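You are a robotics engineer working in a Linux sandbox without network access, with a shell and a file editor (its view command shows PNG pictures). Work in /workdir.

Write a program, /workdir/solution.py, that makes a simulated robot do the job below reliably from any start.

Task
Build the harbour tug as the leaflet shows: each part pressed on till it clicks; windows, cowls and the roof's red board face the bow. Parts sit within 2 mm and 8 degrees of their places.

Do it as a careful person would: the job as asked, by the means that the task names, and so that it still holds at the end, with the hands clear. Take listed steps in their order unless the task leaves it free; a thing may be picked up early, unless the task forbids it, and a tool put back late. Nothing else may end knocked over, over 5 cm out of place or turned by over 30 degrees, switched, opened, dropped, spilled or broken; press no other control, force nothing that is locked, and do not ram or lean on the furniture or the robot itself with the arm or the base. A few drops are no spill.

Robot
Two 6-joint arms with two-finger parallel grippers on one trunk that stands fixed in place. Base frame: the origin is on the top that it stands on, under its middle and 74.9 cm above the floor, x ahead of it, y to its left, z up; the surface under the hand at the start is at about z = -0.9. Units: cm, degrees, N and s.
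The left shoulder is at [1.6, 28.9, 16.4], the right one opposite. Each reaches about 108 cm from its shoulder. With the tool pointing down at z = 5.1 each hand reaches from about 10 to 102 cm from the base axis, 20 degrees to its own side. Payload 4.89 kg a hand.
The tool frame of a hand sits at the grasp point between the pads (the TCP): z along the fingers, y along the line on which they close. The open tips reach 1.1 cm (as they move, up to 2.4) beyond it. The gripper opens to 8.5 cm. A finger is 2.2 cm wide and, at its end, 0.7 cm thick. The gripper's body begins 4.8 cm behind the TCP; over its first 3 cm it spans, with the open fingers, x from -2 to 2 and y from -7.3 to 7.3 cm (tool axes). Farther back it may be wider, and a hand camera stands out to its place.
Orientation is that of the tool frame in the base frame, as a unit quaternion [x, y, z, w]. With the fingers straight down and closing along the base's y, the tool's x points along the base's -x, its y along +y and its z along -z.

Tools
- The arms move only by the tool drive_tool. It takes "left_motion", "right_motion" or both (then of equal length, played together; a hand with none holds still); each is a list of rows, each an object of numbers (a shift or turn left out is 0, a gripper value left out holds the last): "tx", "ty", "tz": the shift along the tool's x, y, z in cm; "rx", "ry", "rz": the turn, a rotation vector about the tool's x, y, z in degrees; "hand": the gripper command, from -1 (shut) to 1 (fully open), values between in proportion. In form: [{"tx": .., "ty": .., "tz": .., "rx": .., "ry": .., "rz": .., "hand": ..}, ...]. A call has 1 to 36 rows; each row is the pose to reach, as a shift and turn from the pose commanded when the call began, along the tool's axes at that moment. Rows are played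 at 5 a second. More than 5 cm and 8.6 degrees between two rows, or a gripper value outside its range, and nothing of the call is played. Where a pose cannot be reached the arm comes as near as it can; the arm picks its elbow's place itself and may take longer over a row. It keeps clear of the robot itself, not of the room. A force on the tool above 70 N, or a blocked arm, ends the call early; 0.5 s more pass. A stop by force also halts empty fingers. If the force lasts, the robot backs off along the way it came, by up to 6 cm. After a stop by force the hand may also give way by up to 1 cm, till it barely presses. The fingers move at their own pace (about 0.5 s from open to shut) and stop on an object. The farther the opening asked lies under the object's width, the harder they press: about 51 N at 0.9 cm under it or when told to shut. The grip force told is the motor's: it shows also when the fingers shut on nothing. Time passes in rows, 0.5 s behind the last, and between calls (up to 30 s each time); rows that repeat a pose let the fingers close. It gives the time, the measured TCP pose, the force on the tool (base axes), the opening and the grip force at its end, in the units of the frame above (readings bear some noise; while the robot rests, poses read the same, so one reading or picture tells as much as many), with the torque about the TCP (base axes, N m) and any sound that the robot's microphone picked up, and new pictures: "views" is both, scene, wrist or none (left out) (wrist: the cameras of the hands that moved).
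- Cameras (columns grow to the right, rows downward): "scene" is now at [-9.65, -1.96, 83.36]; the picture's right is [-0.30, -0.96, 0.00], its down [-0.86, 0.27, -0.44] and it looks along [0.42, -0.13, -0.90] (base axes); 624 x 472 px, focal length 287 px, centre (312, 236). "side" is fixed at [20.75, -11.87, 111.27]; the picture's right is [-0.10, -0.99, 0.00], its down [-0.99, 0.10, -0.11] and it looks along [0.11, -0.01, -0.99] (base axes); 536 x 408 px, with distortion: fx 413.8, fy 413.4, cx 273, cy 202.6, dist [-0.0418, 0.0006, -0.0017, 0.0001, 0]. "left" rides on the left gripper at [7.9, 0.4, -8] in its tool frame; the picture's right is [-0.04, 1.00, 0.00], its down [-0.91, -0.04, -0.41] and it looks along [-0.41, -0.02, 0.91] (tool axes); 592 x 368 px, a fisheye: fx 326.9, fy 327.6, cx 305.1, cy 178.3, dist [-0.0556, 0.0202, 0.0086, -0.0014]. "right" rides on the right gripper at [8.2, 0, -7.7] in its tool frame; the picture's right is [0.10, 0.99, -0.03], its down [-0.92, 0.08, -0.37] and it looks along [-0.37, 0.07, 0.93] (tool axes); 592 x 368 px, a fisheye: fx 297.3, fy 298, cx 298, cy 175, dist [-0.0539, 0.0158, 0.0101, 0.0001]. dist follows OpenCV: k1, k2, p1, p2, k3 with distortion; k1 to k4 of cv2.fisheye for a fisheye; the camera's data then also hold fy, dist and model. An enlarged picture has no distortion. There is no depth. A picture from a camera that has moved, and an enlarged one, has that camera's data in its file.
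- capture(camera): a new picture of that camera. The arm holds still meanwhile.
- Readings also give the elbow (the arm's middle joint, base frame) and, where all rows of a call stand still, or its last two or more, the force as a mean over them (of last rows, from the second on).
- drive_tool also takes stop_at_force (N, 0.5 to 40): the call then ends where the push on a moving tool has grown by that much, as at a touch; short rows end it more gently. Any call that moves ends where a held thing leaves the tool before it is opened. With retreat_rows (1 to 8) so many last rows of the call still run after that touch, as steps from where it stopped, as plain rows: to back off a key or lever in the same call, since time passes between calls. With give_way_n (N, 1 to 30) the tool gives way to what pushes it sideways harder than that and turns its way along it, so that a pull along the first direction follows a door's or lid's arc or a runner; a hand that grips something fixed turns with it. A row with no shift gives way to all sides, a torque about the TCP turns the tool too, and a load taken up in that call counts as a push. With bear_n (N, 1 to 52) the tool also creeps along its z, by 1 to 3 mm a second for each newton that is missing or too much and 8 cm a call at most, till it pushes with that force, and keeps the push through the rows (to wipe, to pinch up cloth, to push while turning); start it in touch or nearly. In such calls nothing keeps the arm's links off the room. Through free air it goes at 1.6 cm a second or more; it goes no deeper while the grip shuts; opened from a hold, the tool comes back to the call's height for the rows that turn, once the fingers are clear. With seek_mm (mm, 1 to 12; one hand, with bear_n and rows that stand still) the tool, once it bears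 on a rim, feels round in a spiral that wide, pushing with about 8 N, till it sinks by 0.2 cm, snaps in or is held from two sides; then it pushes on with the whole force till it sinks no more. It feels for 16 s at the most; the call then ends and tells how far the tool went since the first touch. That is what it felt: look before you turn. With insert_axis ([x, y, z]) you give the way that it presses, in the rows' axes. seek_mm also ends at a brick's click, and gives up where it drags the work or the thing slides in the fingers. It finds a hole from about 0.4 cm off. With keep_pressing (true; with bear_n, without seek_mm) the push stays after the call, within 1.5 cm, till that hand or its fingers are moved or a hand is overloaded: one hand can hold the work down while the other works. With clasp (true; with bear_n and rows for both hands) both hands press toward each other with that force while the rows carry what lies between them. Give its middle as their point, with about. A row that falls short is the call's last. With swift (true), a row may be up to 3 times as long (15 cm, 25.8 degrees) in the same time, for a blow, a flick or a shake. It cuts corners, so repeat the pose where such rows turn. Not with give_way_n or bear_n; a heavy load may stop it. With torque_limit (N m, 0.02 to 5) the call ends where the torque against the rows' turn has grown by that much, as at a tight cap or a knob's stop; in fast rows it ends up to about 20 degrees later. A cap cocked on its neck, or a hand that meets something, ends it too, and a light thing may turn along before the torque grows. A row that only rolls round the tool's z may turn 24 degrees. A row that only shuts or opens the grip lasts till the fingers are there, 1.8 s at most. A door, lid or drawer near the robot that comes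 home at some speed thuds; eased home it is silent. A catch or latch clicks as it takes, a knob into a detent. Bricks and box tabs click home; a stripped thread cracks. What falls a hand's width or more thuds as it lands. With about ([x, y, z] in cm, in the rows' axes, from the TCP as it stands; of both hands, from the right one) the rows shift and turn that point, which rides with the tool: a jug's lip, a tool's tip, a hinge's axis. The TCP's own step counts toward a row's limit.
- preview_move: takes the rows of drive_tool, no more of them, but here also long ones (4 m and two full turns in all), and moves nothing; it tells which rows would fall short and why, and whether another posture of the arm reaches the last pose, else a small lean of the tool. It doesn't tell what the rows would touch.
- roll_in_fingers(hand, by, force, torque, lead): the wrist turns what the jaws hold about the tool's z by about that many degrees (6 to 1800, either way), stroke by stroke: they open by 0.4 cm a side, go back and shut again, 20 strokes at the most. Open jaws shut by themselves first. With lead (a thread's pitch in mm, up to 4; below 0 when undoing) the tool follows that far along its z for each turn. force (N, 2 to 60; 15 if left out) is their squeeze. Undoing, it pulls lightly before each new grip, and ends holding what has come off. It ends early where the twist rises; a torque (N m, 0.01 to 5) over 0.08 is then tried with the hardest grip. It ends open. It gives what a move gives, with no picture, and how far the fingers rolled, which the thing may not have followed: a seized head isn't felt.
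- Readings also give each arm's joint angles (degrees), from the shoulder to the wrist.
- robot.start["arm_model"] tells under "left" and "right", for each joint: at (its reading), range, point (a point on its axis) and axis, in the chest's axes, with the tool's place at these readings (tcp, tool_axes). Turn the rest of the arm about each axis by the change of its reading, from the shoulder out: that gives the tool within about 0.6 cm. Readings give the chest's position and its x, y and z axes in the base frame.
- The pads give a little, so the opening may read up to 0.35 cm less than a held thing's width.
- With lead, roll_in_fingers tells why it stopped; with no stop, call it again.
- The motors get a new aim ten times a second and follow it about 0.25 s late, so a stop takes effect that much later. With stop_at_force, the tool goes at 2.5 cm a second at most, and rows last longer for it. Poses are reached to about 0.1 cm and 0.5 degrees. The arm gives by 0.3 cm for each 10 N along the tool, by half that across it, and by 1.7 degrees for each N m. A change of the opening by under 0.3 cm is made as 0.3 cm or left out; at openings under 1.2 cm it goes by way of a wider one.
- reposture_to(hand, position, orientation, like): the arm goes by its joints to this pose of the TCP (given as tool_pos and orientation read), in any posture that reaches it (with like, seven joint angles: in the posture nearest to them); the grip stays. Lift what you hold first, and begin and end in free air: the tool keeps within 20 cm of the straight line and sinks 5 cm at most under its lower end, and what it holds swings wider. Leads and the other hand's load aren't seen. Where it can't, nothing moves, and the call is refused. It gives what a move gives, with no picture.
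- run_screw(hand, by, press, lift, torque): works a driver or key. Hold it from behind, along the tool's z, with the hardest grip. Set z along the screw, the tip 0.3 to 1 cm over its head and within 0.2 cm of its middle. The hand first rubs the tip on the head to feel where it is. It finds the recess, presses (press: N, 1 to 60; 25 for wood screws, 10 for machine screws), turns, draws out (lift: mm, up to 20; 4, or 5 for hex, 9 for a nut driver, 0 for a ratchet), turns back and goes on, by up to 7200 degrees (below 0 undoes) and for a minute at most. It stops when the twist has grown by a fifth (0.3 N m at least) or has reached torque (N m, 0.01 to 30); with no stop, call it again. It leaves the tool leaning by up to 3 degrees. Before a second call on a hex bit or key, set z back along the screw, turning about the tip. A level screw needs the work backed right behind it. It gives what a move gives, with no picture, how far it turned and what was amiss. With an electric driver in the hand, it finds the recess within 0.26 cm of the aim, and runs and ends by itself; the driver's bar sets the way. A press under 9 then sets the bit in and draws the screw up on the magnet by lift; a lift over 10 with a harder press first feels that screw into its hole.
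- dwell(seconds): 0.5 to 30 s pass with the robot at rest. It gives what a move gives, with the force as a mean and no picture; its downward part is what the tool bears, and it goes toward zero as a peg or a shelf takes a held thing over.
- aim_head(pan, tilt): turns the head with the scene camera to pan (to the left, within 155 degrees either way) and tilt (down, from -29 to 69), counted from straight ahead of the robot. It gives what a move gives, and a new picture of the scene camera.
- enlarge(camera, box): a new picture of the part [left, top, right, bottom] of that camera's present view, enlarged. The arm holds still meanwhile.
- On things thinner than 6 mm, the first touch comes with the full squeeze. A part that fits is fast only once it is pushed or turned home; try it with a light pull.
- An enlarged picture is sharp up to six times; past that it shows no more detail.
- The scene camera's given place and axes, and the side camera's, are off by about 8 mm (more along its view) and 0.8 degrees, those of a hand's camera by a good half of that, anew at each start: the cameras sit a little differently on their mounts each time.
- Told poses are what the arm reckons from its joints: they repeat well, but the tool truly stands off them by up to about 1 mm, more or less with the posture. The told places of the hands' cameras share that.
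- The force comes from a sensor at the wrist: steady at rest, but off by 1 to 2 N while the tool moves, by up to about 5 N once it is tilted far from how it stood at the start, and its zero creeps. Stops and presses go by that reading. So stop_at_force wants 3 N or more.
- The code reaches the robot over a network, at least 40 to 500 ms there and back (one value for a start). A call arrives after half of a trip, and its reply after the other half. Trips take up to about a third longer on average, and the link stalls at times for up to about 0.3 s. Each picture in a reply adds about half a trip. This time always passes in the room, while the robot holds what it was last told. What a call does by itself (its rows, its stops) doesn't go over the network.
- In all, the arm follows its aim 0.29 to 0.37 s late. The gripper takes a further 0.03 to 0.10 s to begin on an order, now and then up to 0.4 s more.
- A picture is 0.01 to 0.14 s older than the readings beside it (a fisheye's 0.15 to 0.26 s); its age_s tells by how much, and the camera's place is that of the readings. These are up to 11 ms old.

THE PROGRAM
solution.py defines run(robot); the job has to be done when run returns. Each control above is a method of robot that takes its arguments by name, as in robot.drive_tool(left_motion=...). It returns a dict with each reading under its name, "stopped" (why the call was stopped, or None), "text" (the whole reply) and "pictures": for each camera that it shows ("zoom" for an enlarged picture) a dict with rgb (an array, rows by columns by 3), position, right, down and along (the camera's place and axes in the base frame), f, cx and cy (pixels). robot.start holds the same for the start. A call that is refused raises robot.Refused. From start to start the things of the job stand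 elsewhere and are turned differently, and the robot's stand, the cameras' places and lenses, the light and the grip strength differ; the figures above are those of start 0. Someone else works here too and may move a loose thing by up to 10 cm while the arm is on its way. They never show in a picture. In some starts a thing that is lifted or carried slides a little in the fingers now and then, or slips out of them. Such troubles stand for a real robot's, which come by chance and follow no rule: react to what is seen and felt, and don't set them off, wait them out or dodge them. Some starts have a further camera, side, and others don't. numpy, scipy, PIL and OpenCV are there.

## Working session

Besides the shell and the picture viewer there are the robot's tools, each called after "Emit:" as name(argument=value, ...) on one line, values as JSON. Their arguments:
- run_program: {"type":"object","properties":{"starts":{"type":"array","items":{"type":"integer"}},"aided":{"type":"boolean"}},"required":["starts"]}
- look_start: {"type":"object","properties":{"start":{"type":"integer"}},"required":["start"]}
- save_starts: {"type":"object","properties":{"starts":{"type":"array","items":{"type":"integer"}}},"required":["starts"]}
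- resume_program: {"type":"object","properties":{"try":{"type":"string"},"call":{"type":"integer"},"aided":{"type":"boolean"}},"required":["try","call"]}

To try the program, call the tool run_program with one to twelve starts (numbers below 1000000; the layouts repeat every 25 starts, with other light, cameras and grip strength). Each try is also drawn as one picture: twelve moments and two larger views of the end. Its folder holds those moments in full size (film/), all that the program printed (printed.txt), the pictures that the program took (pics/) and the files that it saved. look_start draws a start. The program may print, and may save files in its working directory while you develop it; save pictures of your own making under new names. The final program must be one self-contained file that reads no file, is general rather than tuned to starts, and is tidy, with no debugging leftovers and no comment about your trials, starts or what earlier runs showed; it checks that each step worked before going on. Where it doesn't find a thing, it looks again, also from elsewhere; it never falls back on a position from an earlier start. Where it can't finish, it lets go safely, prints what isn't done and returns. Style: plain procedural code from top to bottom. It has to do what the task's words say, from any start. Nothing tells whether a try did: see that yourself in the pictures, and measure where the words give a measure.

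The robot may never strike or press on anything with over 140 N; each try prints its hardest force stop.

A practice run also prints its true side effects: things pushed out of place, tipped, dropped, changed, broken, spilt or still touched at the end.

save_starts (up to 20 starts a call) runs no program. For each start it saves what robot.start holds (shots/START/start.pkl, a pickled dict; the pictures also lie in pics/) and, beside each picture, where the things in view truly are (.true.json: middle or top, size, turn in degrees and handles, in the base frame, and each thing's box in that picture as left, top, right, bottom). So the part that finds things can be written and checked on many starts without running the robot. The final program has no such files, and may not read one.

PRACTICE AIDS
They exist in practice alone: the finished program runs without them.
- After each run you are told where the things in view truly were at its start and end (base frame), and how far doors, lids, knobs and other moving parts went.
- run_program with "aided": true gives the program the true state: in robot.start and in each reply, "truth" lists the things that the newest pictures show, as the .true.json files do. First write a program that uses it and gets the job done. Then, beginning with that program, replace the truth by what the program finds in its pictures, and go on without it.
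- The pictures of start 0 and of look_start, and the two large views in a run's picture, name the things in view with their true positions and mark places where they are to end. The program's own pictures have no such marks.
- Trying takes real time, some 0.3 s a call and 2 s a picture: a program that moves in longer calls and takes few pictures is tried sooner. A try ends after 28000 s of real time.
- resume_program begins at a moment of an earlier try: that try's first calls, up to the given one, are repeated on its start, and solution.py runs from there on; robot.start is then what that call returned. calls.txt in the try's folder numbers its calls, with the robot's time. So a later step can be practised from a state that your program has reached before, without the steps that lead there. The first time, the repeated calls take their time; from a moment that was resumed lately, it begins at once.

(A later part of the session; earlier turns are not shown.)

View /workdir/pics/a.png

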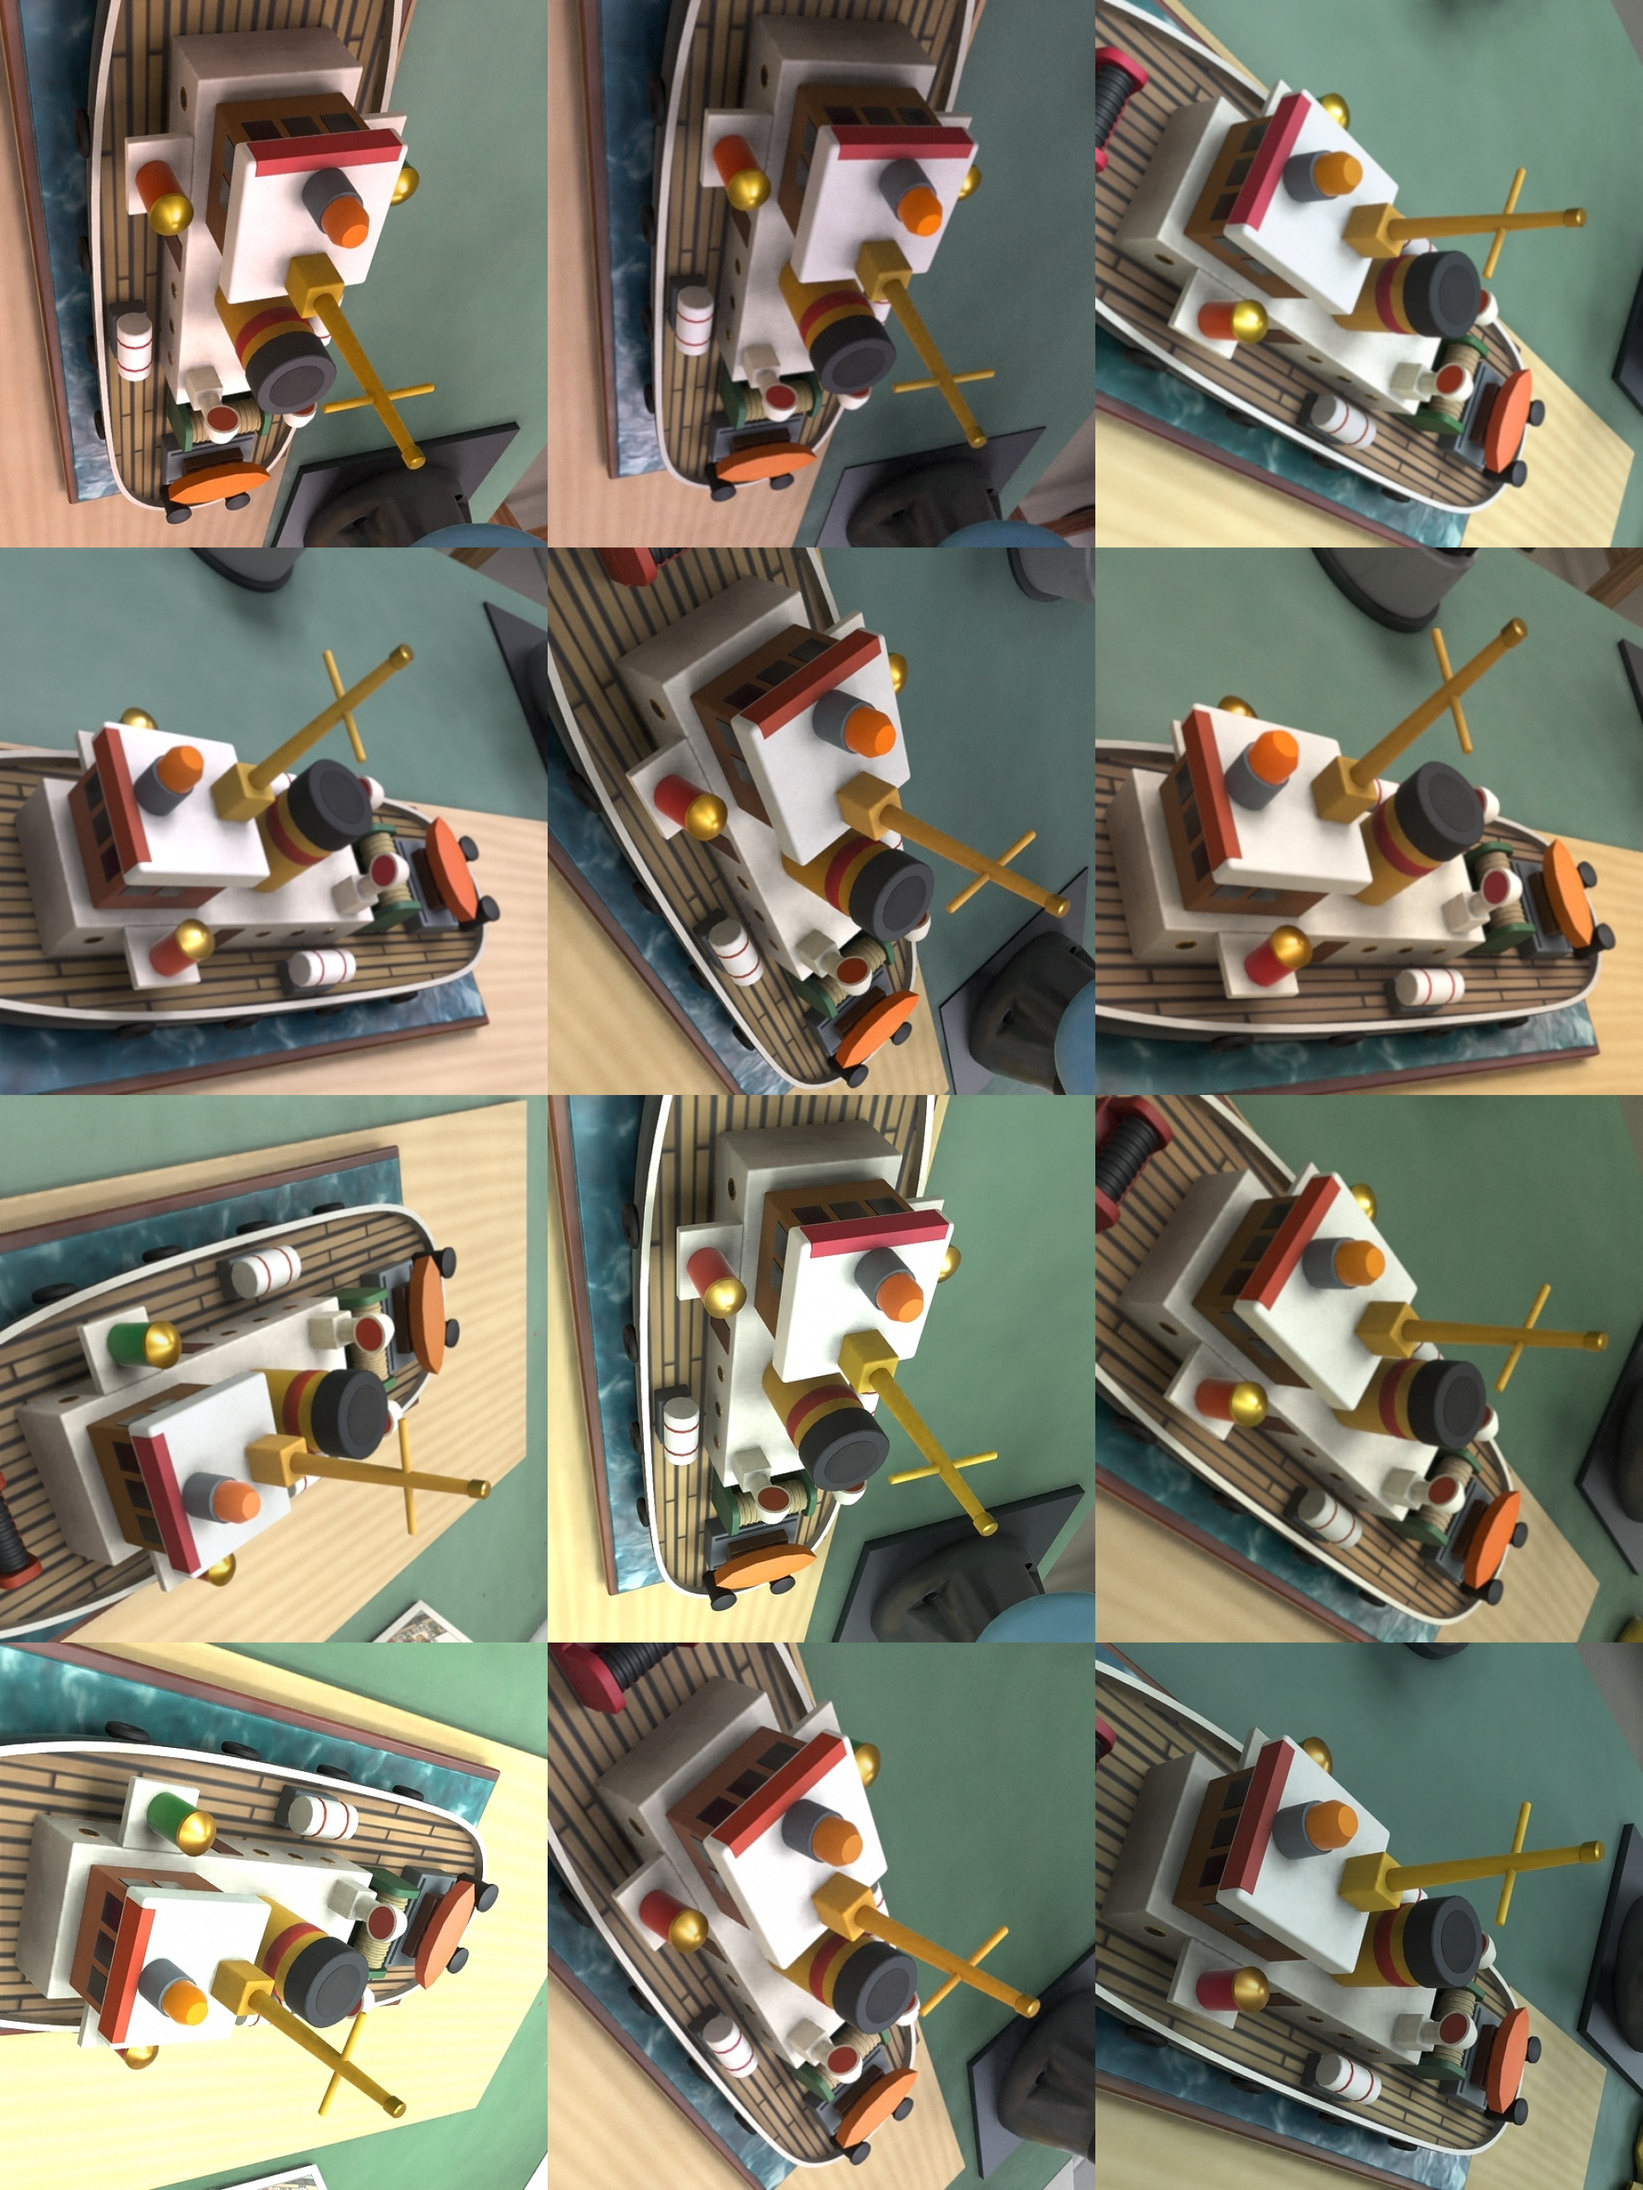

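```bash
cd /workdir && cat src/b_shapes.py src/d_model.py src/e_edges.py src/i_look.py
```

```text
# ---------------------------------------------------------------- the kit
# A shape is a list of convex solids, each a colour and its corners. A part's frame lies in
# the middle of its socket's mouth, with x to the bow and z up.

CORNERS = np.array(list(product((-1., 1.), repeat=3)))
DIRECTIONS = unit([np.tan(np.radians(a)) for a in product(range(-45, 46, 15), repeat=3) if 45 in np.abs(a)])


def block(colour, hx, hy, low, high, x=0, y=0):
    return [(colour, CORNERS * (hx, hy, (high - low) / 2) + (x, y, (high + low) / 2))]


def turned(colour, profile, axis='z', at=(0, 0, 0), sides=20):
    """A solid of revolution from pairs of radius and height."""
    a = np.arange(sides) * 2 * np.pi / sides
    points = np.vstack([np.c_[r * np.cos(a), r * np.sin(a), 0 * a + h] for r, h in profile])
    return [(colour, points[:, {'x': [2, 1, 0], 'y': [1, 2, 0], 'z': [0, 1, 2]}[axis]] + at)]


def mirrored(colour, points):
    """A solid from the corners of one quarter of it."""
    return [(colour, np.vstack([np.multiply(points, (a, b, 1)) for a in (1, -1) for b in (1, -1)]))]


def pair(solids, mirror=(1, -1, 1)):
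    return solids + [(colour, points * mirror) for colour, points in solids]


def cheeks(colour, outline, inner, outer):
    return pair([(colour, np.array([(s * x, y, z) for x, z in outline for s in (1, -1) for y in (inner, outer)]))])


def round_peg(r, x, y, z):
    return turned('peg', [(r, 0), (r, PEG - CHAMFER), (r - CHAMFER, PEG)], at=(x, y, z))


def square_peg(hx, hy, x, y, z):
    (_, points), = mirrored('peg', [(hx, hy, 0), (hx, hy, PEG - CHAMFER), (hx - CHAMFER, hy - CHAMFER, PEG)])
    return [('peg', points + (x, y, z))]


def faces_and_edges(points):
    """A convex solid's triangles with their planes, and its edges with the two triangles that meet there."""
    hull = ConvexHull(points)
    edges = [(*np.delete(corners, k), i, j)
             for i, corners in enumerate(hull.simplices) for k, j in enumerate(hull.neighbors[i])
             if i < j and hull.equations[i, :3] @ hull.equations[j, :3] < .9999]
    return hull.simplices, hull.equations, np.array(edges)


def cast(model, start, ends):
    """For each line from start to an end, the share of its length at which it enters each solid."""
    height = model.planes[:, :3] @ start + model.planes[:, 3]
    rate = (ends - start) @ model.planes[:, :3].T + 1e-12
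    t = -height / rate
    enter = np.maximum.reduceat(np.where(rate < 0, t, -np.inf), model.first_plane, axis=1)
    leave = np.minimum.reduceat(np.where(rate > 0, t, np.inf), model.first_plane, axis=1)
    return np.where((enter < leave) & (leave > 0), enter, np.inf)


def build_model(solids, scale=1., spacing=.12):
    """Samples a shape's edges and surface, for matching it to pictures."""
    planes, edge, skin, bounds = [], [], [], []
    patch = sum(ConvexHull(points * scale).area for _, points in solids) / 2000
    for number, (_, points) in enumerate(solids):
        points = points * scale
        triangles, faces, edges = faces_and_edges(points)
        planes.append(np.unique(faces.round(4), axis=0))
        bounds.append((points.min(0), points.max(0)))
        for a, b, i, j in edges:
            along = points[b] - points[a]
            count = int(norm(along) / spacing + RANDOM.random())
            edge += [(*points[a] + along * (k + .5) / count, *unit(along), *faces[i, :3], *faces[j, :3])
                     for k in range(count)]
        a, b, c = points[triangles].swapaxes(0, 1)
        area = norm(np.cross(b - a, c - a), axis=1).cumsum() / 2
        marks = np.arange(.5, area[-1] / patch)
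        k = np.searchsorted(area, marks * patch)
        u, v = np.sqrt(marks * .7549 % 1)[:, None], (marks * .5698 % 1)[:, None]
        skin.append(np.c_[a[k] * (1 - u) + u * (b[k] * (1 - v) + c[k] * v), faces[k, :3], 0 * k + number])
    edge, skin = np.array(edge), RANDOM.permutation(np.vstack(skin))
    corners = np.vstack([points for _, points in solids]) * scale
    model = Record(planes=np.vstack(planes), first_plane=np.cumsum([0] + [len(p) for p in planes[:-1]]),
                   solids=[(colour, points * scale) for colour, points in solids], bounds=np.array(bounds),
                   corners=corners[ConvexHull(corners).vertices], middle=(corners.min(0) + corners.max(0)) / 2,
                   edge=edge[:, :3], tangent=edge[:, 3:6], flanks=edge[:, 6:].reshape(-1, 2, 3))
    model.radius = norm(corners - model.middle, axis=1).max()
    model.crease = angle(model.flanks[:, 0], model.flanks[:, 1]) > 35
    outside = (skin[:, :3] + .005 * skin[:, 3:6]) @ model.planes[:, :3].T + model.planes[:, 3]
    skin = skin[np.maximum.reduceat(outside, model.first_plane, axis=1).min(1) > 0]
    model.skin, model.normal, model.skin_solid = skin[:, :3], skin[:, 3:6], skin[:, 6].astype(int)
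    model.area = len(skin) * patch
    return model


# ---------------------------------------------------------------- fitting models to edges

HALF = 12


def to_pixels(view, points):
    """Pixel places of points that are given in the camera's frame."""
    return points[..., :2] / np.maximum(points[..., 2:], .1) * view.f + view.centre


def pixels(view, points):
    return to_pixels(view, (points - view.pose[:3, 3]) @ view.pose[:3, :3])


def sample(image, at):
    at = at.astype(np.float32)
    return cv2.remap(image, at[..., 0], at[..., 1], cv2.INTER_LINEAR, borderMode=cv2.BORDER_REPLICATE)


def blurred(view, sigma):
    sigma = 2 ** (round(2 * np.log2(max(sigma, 1))) / 2)
    if sigma not in view.blurs:
        view.blurs[sigma] = cv2.GaussianBlur(np.sqrt(view.rgb.astype(np.float32) + 10), (0, 0), sigma)
    return view.blurs[sigma], sigma


def trace(model, T, view, reach, others=(), most=350):
    """Edge strength in a picture along short lines across the model's visible edges.

    Each line has 2 * HALF + 1 samples and spans the reach to either side. slope tells by how many
    samples each edge moves for a nudge of the model about its middle.
    """
    local = inv(view.pose) @ T
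    eye = inv(local)[:3, 3]
    facing = np.einsum('nkj,nj->nk', model.flanks, unit(eye - model.edge)) > 0
    k = np.flatnonzero(np.where(model.crease, facing.any(1), facing[:, 0] != facing[:, 1]))
    at = to_pixels(view, carry(local, model.edge[k]))
    k = k[((at > 4) & (at < np.array(view.rgb.shape[1::-1]) - 5)).all(1)]
    k = k[np.linspace(0, len(k) - 1, min(len(k), 2 * most)).astype(int)]
    proud = model.edge[k] + .012 * unit(model.flanks[k].sum(1)) + .05 * unit(eye - model.edge[k])
    seen = cast(model, eye, proud).min(1) > 1
    for other, U in others:
        into = inv(U) @ T
        seen &= cast(other, spot(into, eye), carry(into, proud)).min(1) > 1
    k = k[seen]
    if len(k) == 0:
        return None
    points = carry(local, model.edge[k])
    at = to_pixels(view, points)
    along = unit(to_pixels(view, points + .01 * model.tangent[k] @ local[:3, :3].T) - at)
    across = along[:, ::-1] * (1, -1)
    pitch = max(reach * view.f / points[:, 2].mean() / HALF, .5)
    image, sigma = blurred(view, pitch)
    line = at[:, None] + across[:, None] * pitch * np.arange(-HALF, HALF + 1)[:, None]
    a, b, c, d = (sample(image, line + sigma * (i * across + 1.5 * j * along)[:, None])
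                  for i in (1, -1) for j in (1, -1))
    contrast = np.maximum(norm(a + b - c - d, axis=2) - norm(a - b + c - d, axis=2), 0) / 2
    normal = np.c_[across, -(across * points[:, :2]).sum(1) / points[:, 2]] @ view.pose[:3, :3].T
    normal *= view.f / points[:, 2:] / pitch
    lever = (model.edge[k] - model.middle) @ T[:3, :3].T
    return Record(index=k, at=at, across=across, pitch=pitch, strength=contrast / (contrast + 1.),
                  slope=np.c_[normal, np.cross(lever, normal)])


def nearest_edges(strength, expected, width):
    """Per line, the place of the edge that best matches the expected place, and how well it does."""
    left, mid, right = strength[:, :-2], strength[:, 1:-1], strength[:, 2:]
    place = np.arange(1 - HALF, HALF) + np.clip((right - left) / (4 * mid - 2 * left - 2 * right + 1e-6), -.5, .5)
    merit = mid * ((mid >= left) & (mid > right)) * np.exp(-.5 * ((place - expected[:, None]) / width) ** 2)
    best = np.arange(len(merit)), merit.argmax(1)
    return place[best], merit[best]


def fit_edges(model, T, views, slack, reaches, others=()):
    """Moves a model onto its edges in the views; slack is how far each of the six axes is expected to be off.

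    Returns the pose and the share of the visible edges that the pictures bear out.
    """
    stiffness, total, support = np.diag(1 / np.square(slack)), np.zeros(6), 0.
    for reach in reaches:
        traces = [t for t in (trace(model, T, view, reach, others) for view in views) if t]
        if not traces:
            return T, 0.
        slope, strength = np.vstack([t.slope for t in traces]), np.vstack([t.strength for t in traces])
        table = np.pad(strength, ((0, 0), (1, 1))).ravel()
        rows = np.arange(len(slope)) * (2 * HALF + 3)
        step, spread = np.zeros(6), inv(slope.T @ slope / len(slope) / (.3 * HALF) ** 2 + stiffness)
        for _ in range(6):
            steps = RANDOM.multivariate_normal(step, spread, 500, method='eigh', check_valid='ignore')
            steps[:2] = step, np.zeros(6)
            merit = table[np.clip(steps @ slope.T + HALF + 1.5, 0, 2 * HALF + 2).astype(np.int32) + rows].mean(1)
            merit -= .002 * np.square((steps + total) / slack).sum(1)
            elite = steps[np.argsort(-merit)[:25]]
            step = elite[0]
            spread = (elite - step).T @ (elite - step) / 40
        for width in (2, 1.5, 1.5):
            place, merit = nearest_edges(strength, slope @ step, width)
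            weighted = slope.T * merit * 40 / len(slope)
            step = np.linalg.solve(weighted @ slope + stiffness, weighted @ place - stiffness @ total)
        T, total = nudge(step, spot(T, model.middle)) @ T, total + step
        support = np.minimum(merit / .25, 1).mean()
    return T, support


# ---------------------------------------------------------------- looking

GAZE = turn(Y, -15)


def camera_pose(picture):
    axes = Rotation.from_matrix(np.c_[picture['right'], picture['down'], picture['along']]).as_matrix()
    return pose(axes, picture['position'])


def photograph(hand, target, radius):
    """An enlarged picture, by the hand's camera, of a ball round the target."""
    lens = world.robot.start['pictures'][hand]
    local = spot(inv(tool(hand) @ world.mount[hand] @ world.mount_error[hand]), target)
    size = np.array(lens['rgb'].shape[1::-1])
    half = np.clip(lens['f'] * np.arctan(radius / norm(local)), 20, size.min() / 2)
    middle = (lens['cx'], lens['cy']) + lens['f'] * np.radians(angle(local, Z)) * unit(local[:2])
    middle = np.clip(middle, half, size - half)
    picture = world.robot.enlarge(camera=hand, box=np.r_[middle - half, middle + half].round().tolist())['pictures']['zoom']
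    told = camera_pose(picture)
    return Record(rgb=picture['rgb'], f=picture['f'], centre=np.array([picture['cx'], picture['cy']]) - .5, told=told,
                  pose=told @ world.mount_error[hand], blurs={}, hand=hand, tool=told @ inv(world.mount[hand]),
                  opening=opening(hand), joints={h: joints(h) for h in SIDE})


def is_in_sight(hand, q, eye, target, radius, fixed):
    """Whether neither the room nor the arms stand between a camera and its target."""
    ray = target + np.linspace(radius / 2, norm(eye - target) - 8, 30)[:, None] * unit(eye - target)
    balls = [ball_middles(h, link_frames(h, angles)) for h, angles in ((hand, q), (OTHER[hand], world.rest[OTHER[hand]]))]
    fixed = np.concatenate([TRUNK, fixed])
    fixed = fixed[point_gaps(target, fixed) > radius / 2 - 3]
    return point_gaps(ray, fixed).min() > .4 and all((cdist(ray, b) > BALLS[:, 4] + 1).all() for b in balls)


def look(hand, target, radius, distance=22., tilt=0., unlike=(), twist=0.):
    """Takes the hand's camera to where it sees the target, and takes a picture.

    It keeps near the given distance and tilt from straight above. It looks from another side than the
    views in unlike did and, as far as twist asks, is turned differently from them.
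    """
    use(hand)
    grid = np.array(list(product(range(0, 360, 30), (1, 13, 25, 37, 49), range(0, 360, 30), (.8, 1, 1.25, 1.6))), float)
    bearing, lean, roll, stretch = grid.T
    eyes = shift(target) @ turn(Z, bearing) @ turn(Y, lean) @ turn(Z, roll) @ shift(distance * stretch[:, None] * Z) @ DOWN
    q = joints_for(hand, eyes @ inv(shift(world.mount[hand][:3, 3]) @ GAZE))
    cost = np.abs(lean - tilt) / 20 + 4 * np.abs(stretch - 1) + np.abs(q - joints(hand)).max(1) / 120 + np.abs(q[:, 4] - 90) / 100
    for view in unlike:
        cost += 3 * np.maximum(1 - angle(eyes[:, :3, 3] - target, view.pose[:3, 3] - target) / 45, 0)
        cost += twist * np.maximum(1 - angle(eyes[:, :3, 1], view.tool[:3, 1]) / 70, 0)
    order = np.argsort(cost)[:np.isfinite(cost).sum()]
    fixed, failures = obstacles(), 0
    width = None if world.held else FULL_OPENING
    for first in range(0, len(order), 80):
        batch = order[first:first + 80]
        for k in batch[clearance(hand, q[batch], load_boxes(hand, width), fixed) > 2]:
            if failures < 4 and is_in_sight(hand, q[k], eyes[k, :3, 3], target, radius, fixed):
                try:
                    travel(hand, q[k], width)
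                    return photograph(hand, target, radius)
                except NoWay:
                    failures += 1
    return None


def nearer_hand(point):
    return 'left' if point[1] > 0 else 'right'


def nearer_first(point):
    return nearer_hand(point), OTHER[nearer_hand(point)]


def ground_map(view, low, high, height, density):
    """The picture as laid on a level plane, with x along the columns, and which of it the picture covers."""
    x, y = np.meshgrid(*(np.arange(a, b, 1 / density) for a, b in zip(low, high)))
    at = pixels(view, np.stack([x, y, 0 * x + height], -1))
    smooth = cv2.GaussianBlur(view.rgb, (0, 0), max(.35 * view.f / (view.pose[2, 3] - height) / density, .3))
    return sample(smooth, at).astype(np.float32), ((at > 0) & (at < np.array(view.rgb.shape[1::-1]) - 1)).all(-1)


# ---------------------------------------------------------------- the hull, and the cameras' true places

def model_boat():
    """Models of the boat as far as it is built: all of it, its body, and the pegs and parts that stand on the body."""
    fittings = HULL_PEGS + [(colour, points + seat.pose[:3, 3] / world.scale) for seat in world.seats if seat.filled
                            for colour, points in KIT[seat.kind][0] + KIT[seat.kind][1] if colour != 'hole']
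    world.hull_model = build_model(hull_solids() + fittings, world.scale, .3)
    world.body_model = build_model(hull_solids(), world.scale, 5)
    world.peg_model = build_model(fittings, world.scale)
    world.hull_boxes = hull_boxes()


def box_cover(boxes):
    """Boxes as something that can hide edges: a list of shapes with their poses."""
    faces = inv(boxes)[:, :3]
    planes = np.concatenate([faces, -faces], 1).reshape(-1, 4) - (0, 0, 0, 1)
    return [(Record(planes=planes, first_plane=np.arange(0, len(planes), 6)), np.eye(4))]


def hand_cover(view):
    """What hides things from a hand's camera: the fingers, and the part between them."""
    cover = box_cover(view.tool @ finger_boxes(view.opening, view.opening))
    if world.held and world.held.hand == view.hand:
        cover.append((world.kit[world.held.kind], view.tool @ world.held.pose))
    return cover


def boat_cover():
    return [(world.body_model, world.hull), (world.peg_model, world.hull)]


def cargo_cover():
    """The loose parts that are on the boat."""
    return [(world.kit[part.kind], part.pose) for part in world.loose
            if part.middle[2] > world.hull[2, 3] and apart(part.middle, world.hull[:3, 3]) < 18]


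def spot_hull(view, height):
    """The hull's rough pose, from where the bright line of its rail shows best."""
    low, density, half = np.array([0, -50]), 3, 63
    image, seen = ground_map(view, low, (65, 50), height + RAIL_HEIGHT, density)
    ridges = cv2.morphologyEx(np.log(image.min(2) + 10), cv2.MORPH_TOPHAT, np.ones((5, 5))) * seen
    ridges = np.pad(cv2.GaussianBlur(np.minimum(ridges, .7), (0, 0), .8), half)
    outline = np.c_[np.vstack([RAIL, RAIL[::-1] * (1, -1)]), np.zeros(2 * len(RAIL))]
    best = (-np.inf, None)
    for yaw, size in product(np.arange(0, 360, 3.), (.92, .96, 1, 1.04)):
        drawing = np.zeros((2 * half + 1, 2 * half + 1), np.float32)
        corners = carry(turn(Z, yaw), outline)[:, :2] * size * density + half
        cv2.polylines(drawing, [(corners * 16).astype(np.int32)], True, 1, shift=4)
        match = cv2.matchTemplate(ridges, (drawing - cv2.GaussianBlur(drawing, (0, 0), 2.5)) / drawing.sum(), cv2.TM_CCORR)
        _, merit, _, place = cv2.minMaxLoc(match)
        if merit > best[0]:
            eye, seen_at = view.pose[:3, 3], np.r_[low + np.divide(place, density), height]
            best = merit, shift(eye + (seen_at - eye) * world.scale / size) @ turn(Z, yaw)
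    return best[1]


def find_hull(hand):
    """The hull's rough pose, as seen from high above."""
    views = []
    for tilt, y in ((13, 0), (25, 8), (25, -8), (37, 0)):
        view = look(hand, np.array([32., y, 4]), 28, 42, tilt, views)
        if view:
            views.append(view)
            T, support = fit_edges(world.hull_model, spot_hull(view, world.hull[2, 3]), [view],
                                   (.5, .5, 1, .003, .003, .03), (1.2, .7, .4))
            if support > .55:
                return T
    raise Trouble('the hull is not to be seen')


def fit_pegs(view, doubt):
    """The hull's pose as one picture shows it, and the support for it."""
    fits, cover = [], hand_cover(view) + cargo_cover()
    for reaches in ((), (doubt, .3), (2 * doubt, doubt, .4)):
        T, _ = fit_edges(world.hull_model, world.hull, [view], (doubt, doubt, doubt, .005, .005, .03 * doubt), reaches, cover)
        fits.append(fit_edges(world.peg_model, T, [view], (.1, .1, .2, .005, .005, .005), (.25, .12),
                              cover + [(world.body_model, T)]))
    return max(fits, key=lambda fit: fit[1])


def match_pegs(view, doubt):
    """Points on the pegs' edges, each with the line in the picture on which it is seen."""
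    view.pose = view.told @ world.mount_error[view.hand]
    T, support = fit_pegs(view, doubt)
    if support < .5:
        return None
    edges = trace(world.peg_model, T, view, .12, [(world.body_model, T)])
    place, merit = nearest_edges(edges.strength, np.zeros(len(edges.at)), 2)
    return Record(view=view, points=world.peg_model.edge[edges.index] / world.scale, across=edges.across,
                  at=edges.at + edges.across * (place * edges.pitch)[:, None], weight=np.sqrt(150 * merit / merit.sum()))


def adjust(matches, touches, guess):
    """Solves for the hull's pose, the kit's scale and the errors of both cameras' mounts.

    Each arm, and each of its postures, is allowed a small shift of its own.
    """
    hands, origin = list(SIDE), np.zeros(3)
    slack = np.r_[3, 3, 3, .001, .001, .05, .04, np.tile([.5, .5, 1, .01, .01, .01, .04, .04, .04], 2),
                  np.full(3 * len(matches), .025)]

    def unpack(x):
        x = x * slack
        arms = dict(zip(hands, x[7:25].reshape(2, 9)))
        return nudge(x[:6], guess[:3, 3]) @ guess, .98 + x[6], arms, x[25:].reshape(-1, 3)

    def misfit(x):
        hull, scale, arms, postures = unpack(x)
        errors = [x]
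        for match, posture in zip(matches, postures):
            arm = arms[match.view.hand]
            camera = shift(arm[6:] + posture) @ match.view.told @ nudge(arm[:6], origin)
            off = ((to_pixels(match.view, carry(inv(camera) @ hull, match.points * scale)) - match.at) * match.across).sum(1)
            errors.append(off * match.weight)
        errors.append([(height + arms[hand][8] - hull[2, 3] - PEG * scale) / .025 for hand, height in touches.items()])
        return np.concatenate(errors)

    world.hull, world.scale, arms, _ = unpack(least_squares(misfit, np.zeros(len(slack)), method='lm').x)
    world.mount_error = {hand: nudge(arms[hand][:6], origin) for hand in hands}
    model_boat()


def touch_deck(hand):
    """The height of the largest peg's top, as the shut fingers feel it."""
    top = spot(world.hull, np.array([2, 0, PEG]) * world.scale)
    above = shift(top + (tip_reach(0) + 2) * Z) @ DOWN
    travel(hand, joints_for(hand, above), 0)
    if slide(hand, shift(-4 * Z) @ above, .12, stop_at_force=4):
        raise Trouble('the deck is not where it seemed to be')
    drive(hand, [tool(hand)] * 5, bear_n=3)
    height = tool(hand)[2, 3] - tip_reach(0)
    slide(hand, shift(2 * Z) @ above)
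    return height


def calibrate():
    """Measures the hull from several sides with each hand's camera, and by touch."""
    guess = levelled(world.hull, shift(world.hull[:3, 3]))
    matches, touches = [], {}
    for hand in SIDE:
        views, found = [], 0
        for x, distance, tilt in 2 * [(-7, 28, 13), (8, 24, 13), (-11, 21, 37), (9, 21, 37), (-6, 18, 25), (-10, 24, 37)]:
            view = look(hand, spot(world.hull, x * X), .32 * distance, distance, tilt, views[-4:], twist=3)
            match = view and match_pegs(view, .9 if found < 3 else .4)
            views += [view] if view else []
            if match:
                matches.append(match)
                found += 1
                if found == 4:
                    touches[hand] = touch_deck(hand)
                adjust(matches, touches, guess)
            if found == 6:
                break
        if found < 4:
            raise Trouble('the pegs on the deck are not to be seen')
        world.grey[hand] = peg_grey(views)
    adjust([match for match in (match_pegs(old.view, .3) for old in matches) if match], touches, guess)


def track_hull(hand):
    """Measures anew where the hull stands."""
    known = world.hull
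    for _ in range(3):
        views = [view for view in (look(hand, spot(world.hull, x * X), 9, 27, 13) for x in (-8, 8)) if view]
        if views:
            T = levelled(max((fit_pegs(view, .9) for view in views), key=lambda fit: fit[1])[0], known)
            T, support = fit_edges(world.peg_model, T, views, (.2, .2, .02, 1e-4, 1e-4, .01), (.3, .15),
                                   cargo_cover() + [(world.body_model, T)])
            if support > .5:
                world.hull = levelled(T, known)
                return
        rough = levelled(find_hull(hand), known)
        world.hull = rough if max(apart(spot(rough, x * X), spot(known, x * X)) for x in (-12, 12)) > .5 else known
    raise Trouble('the hull cannot be measured')
```

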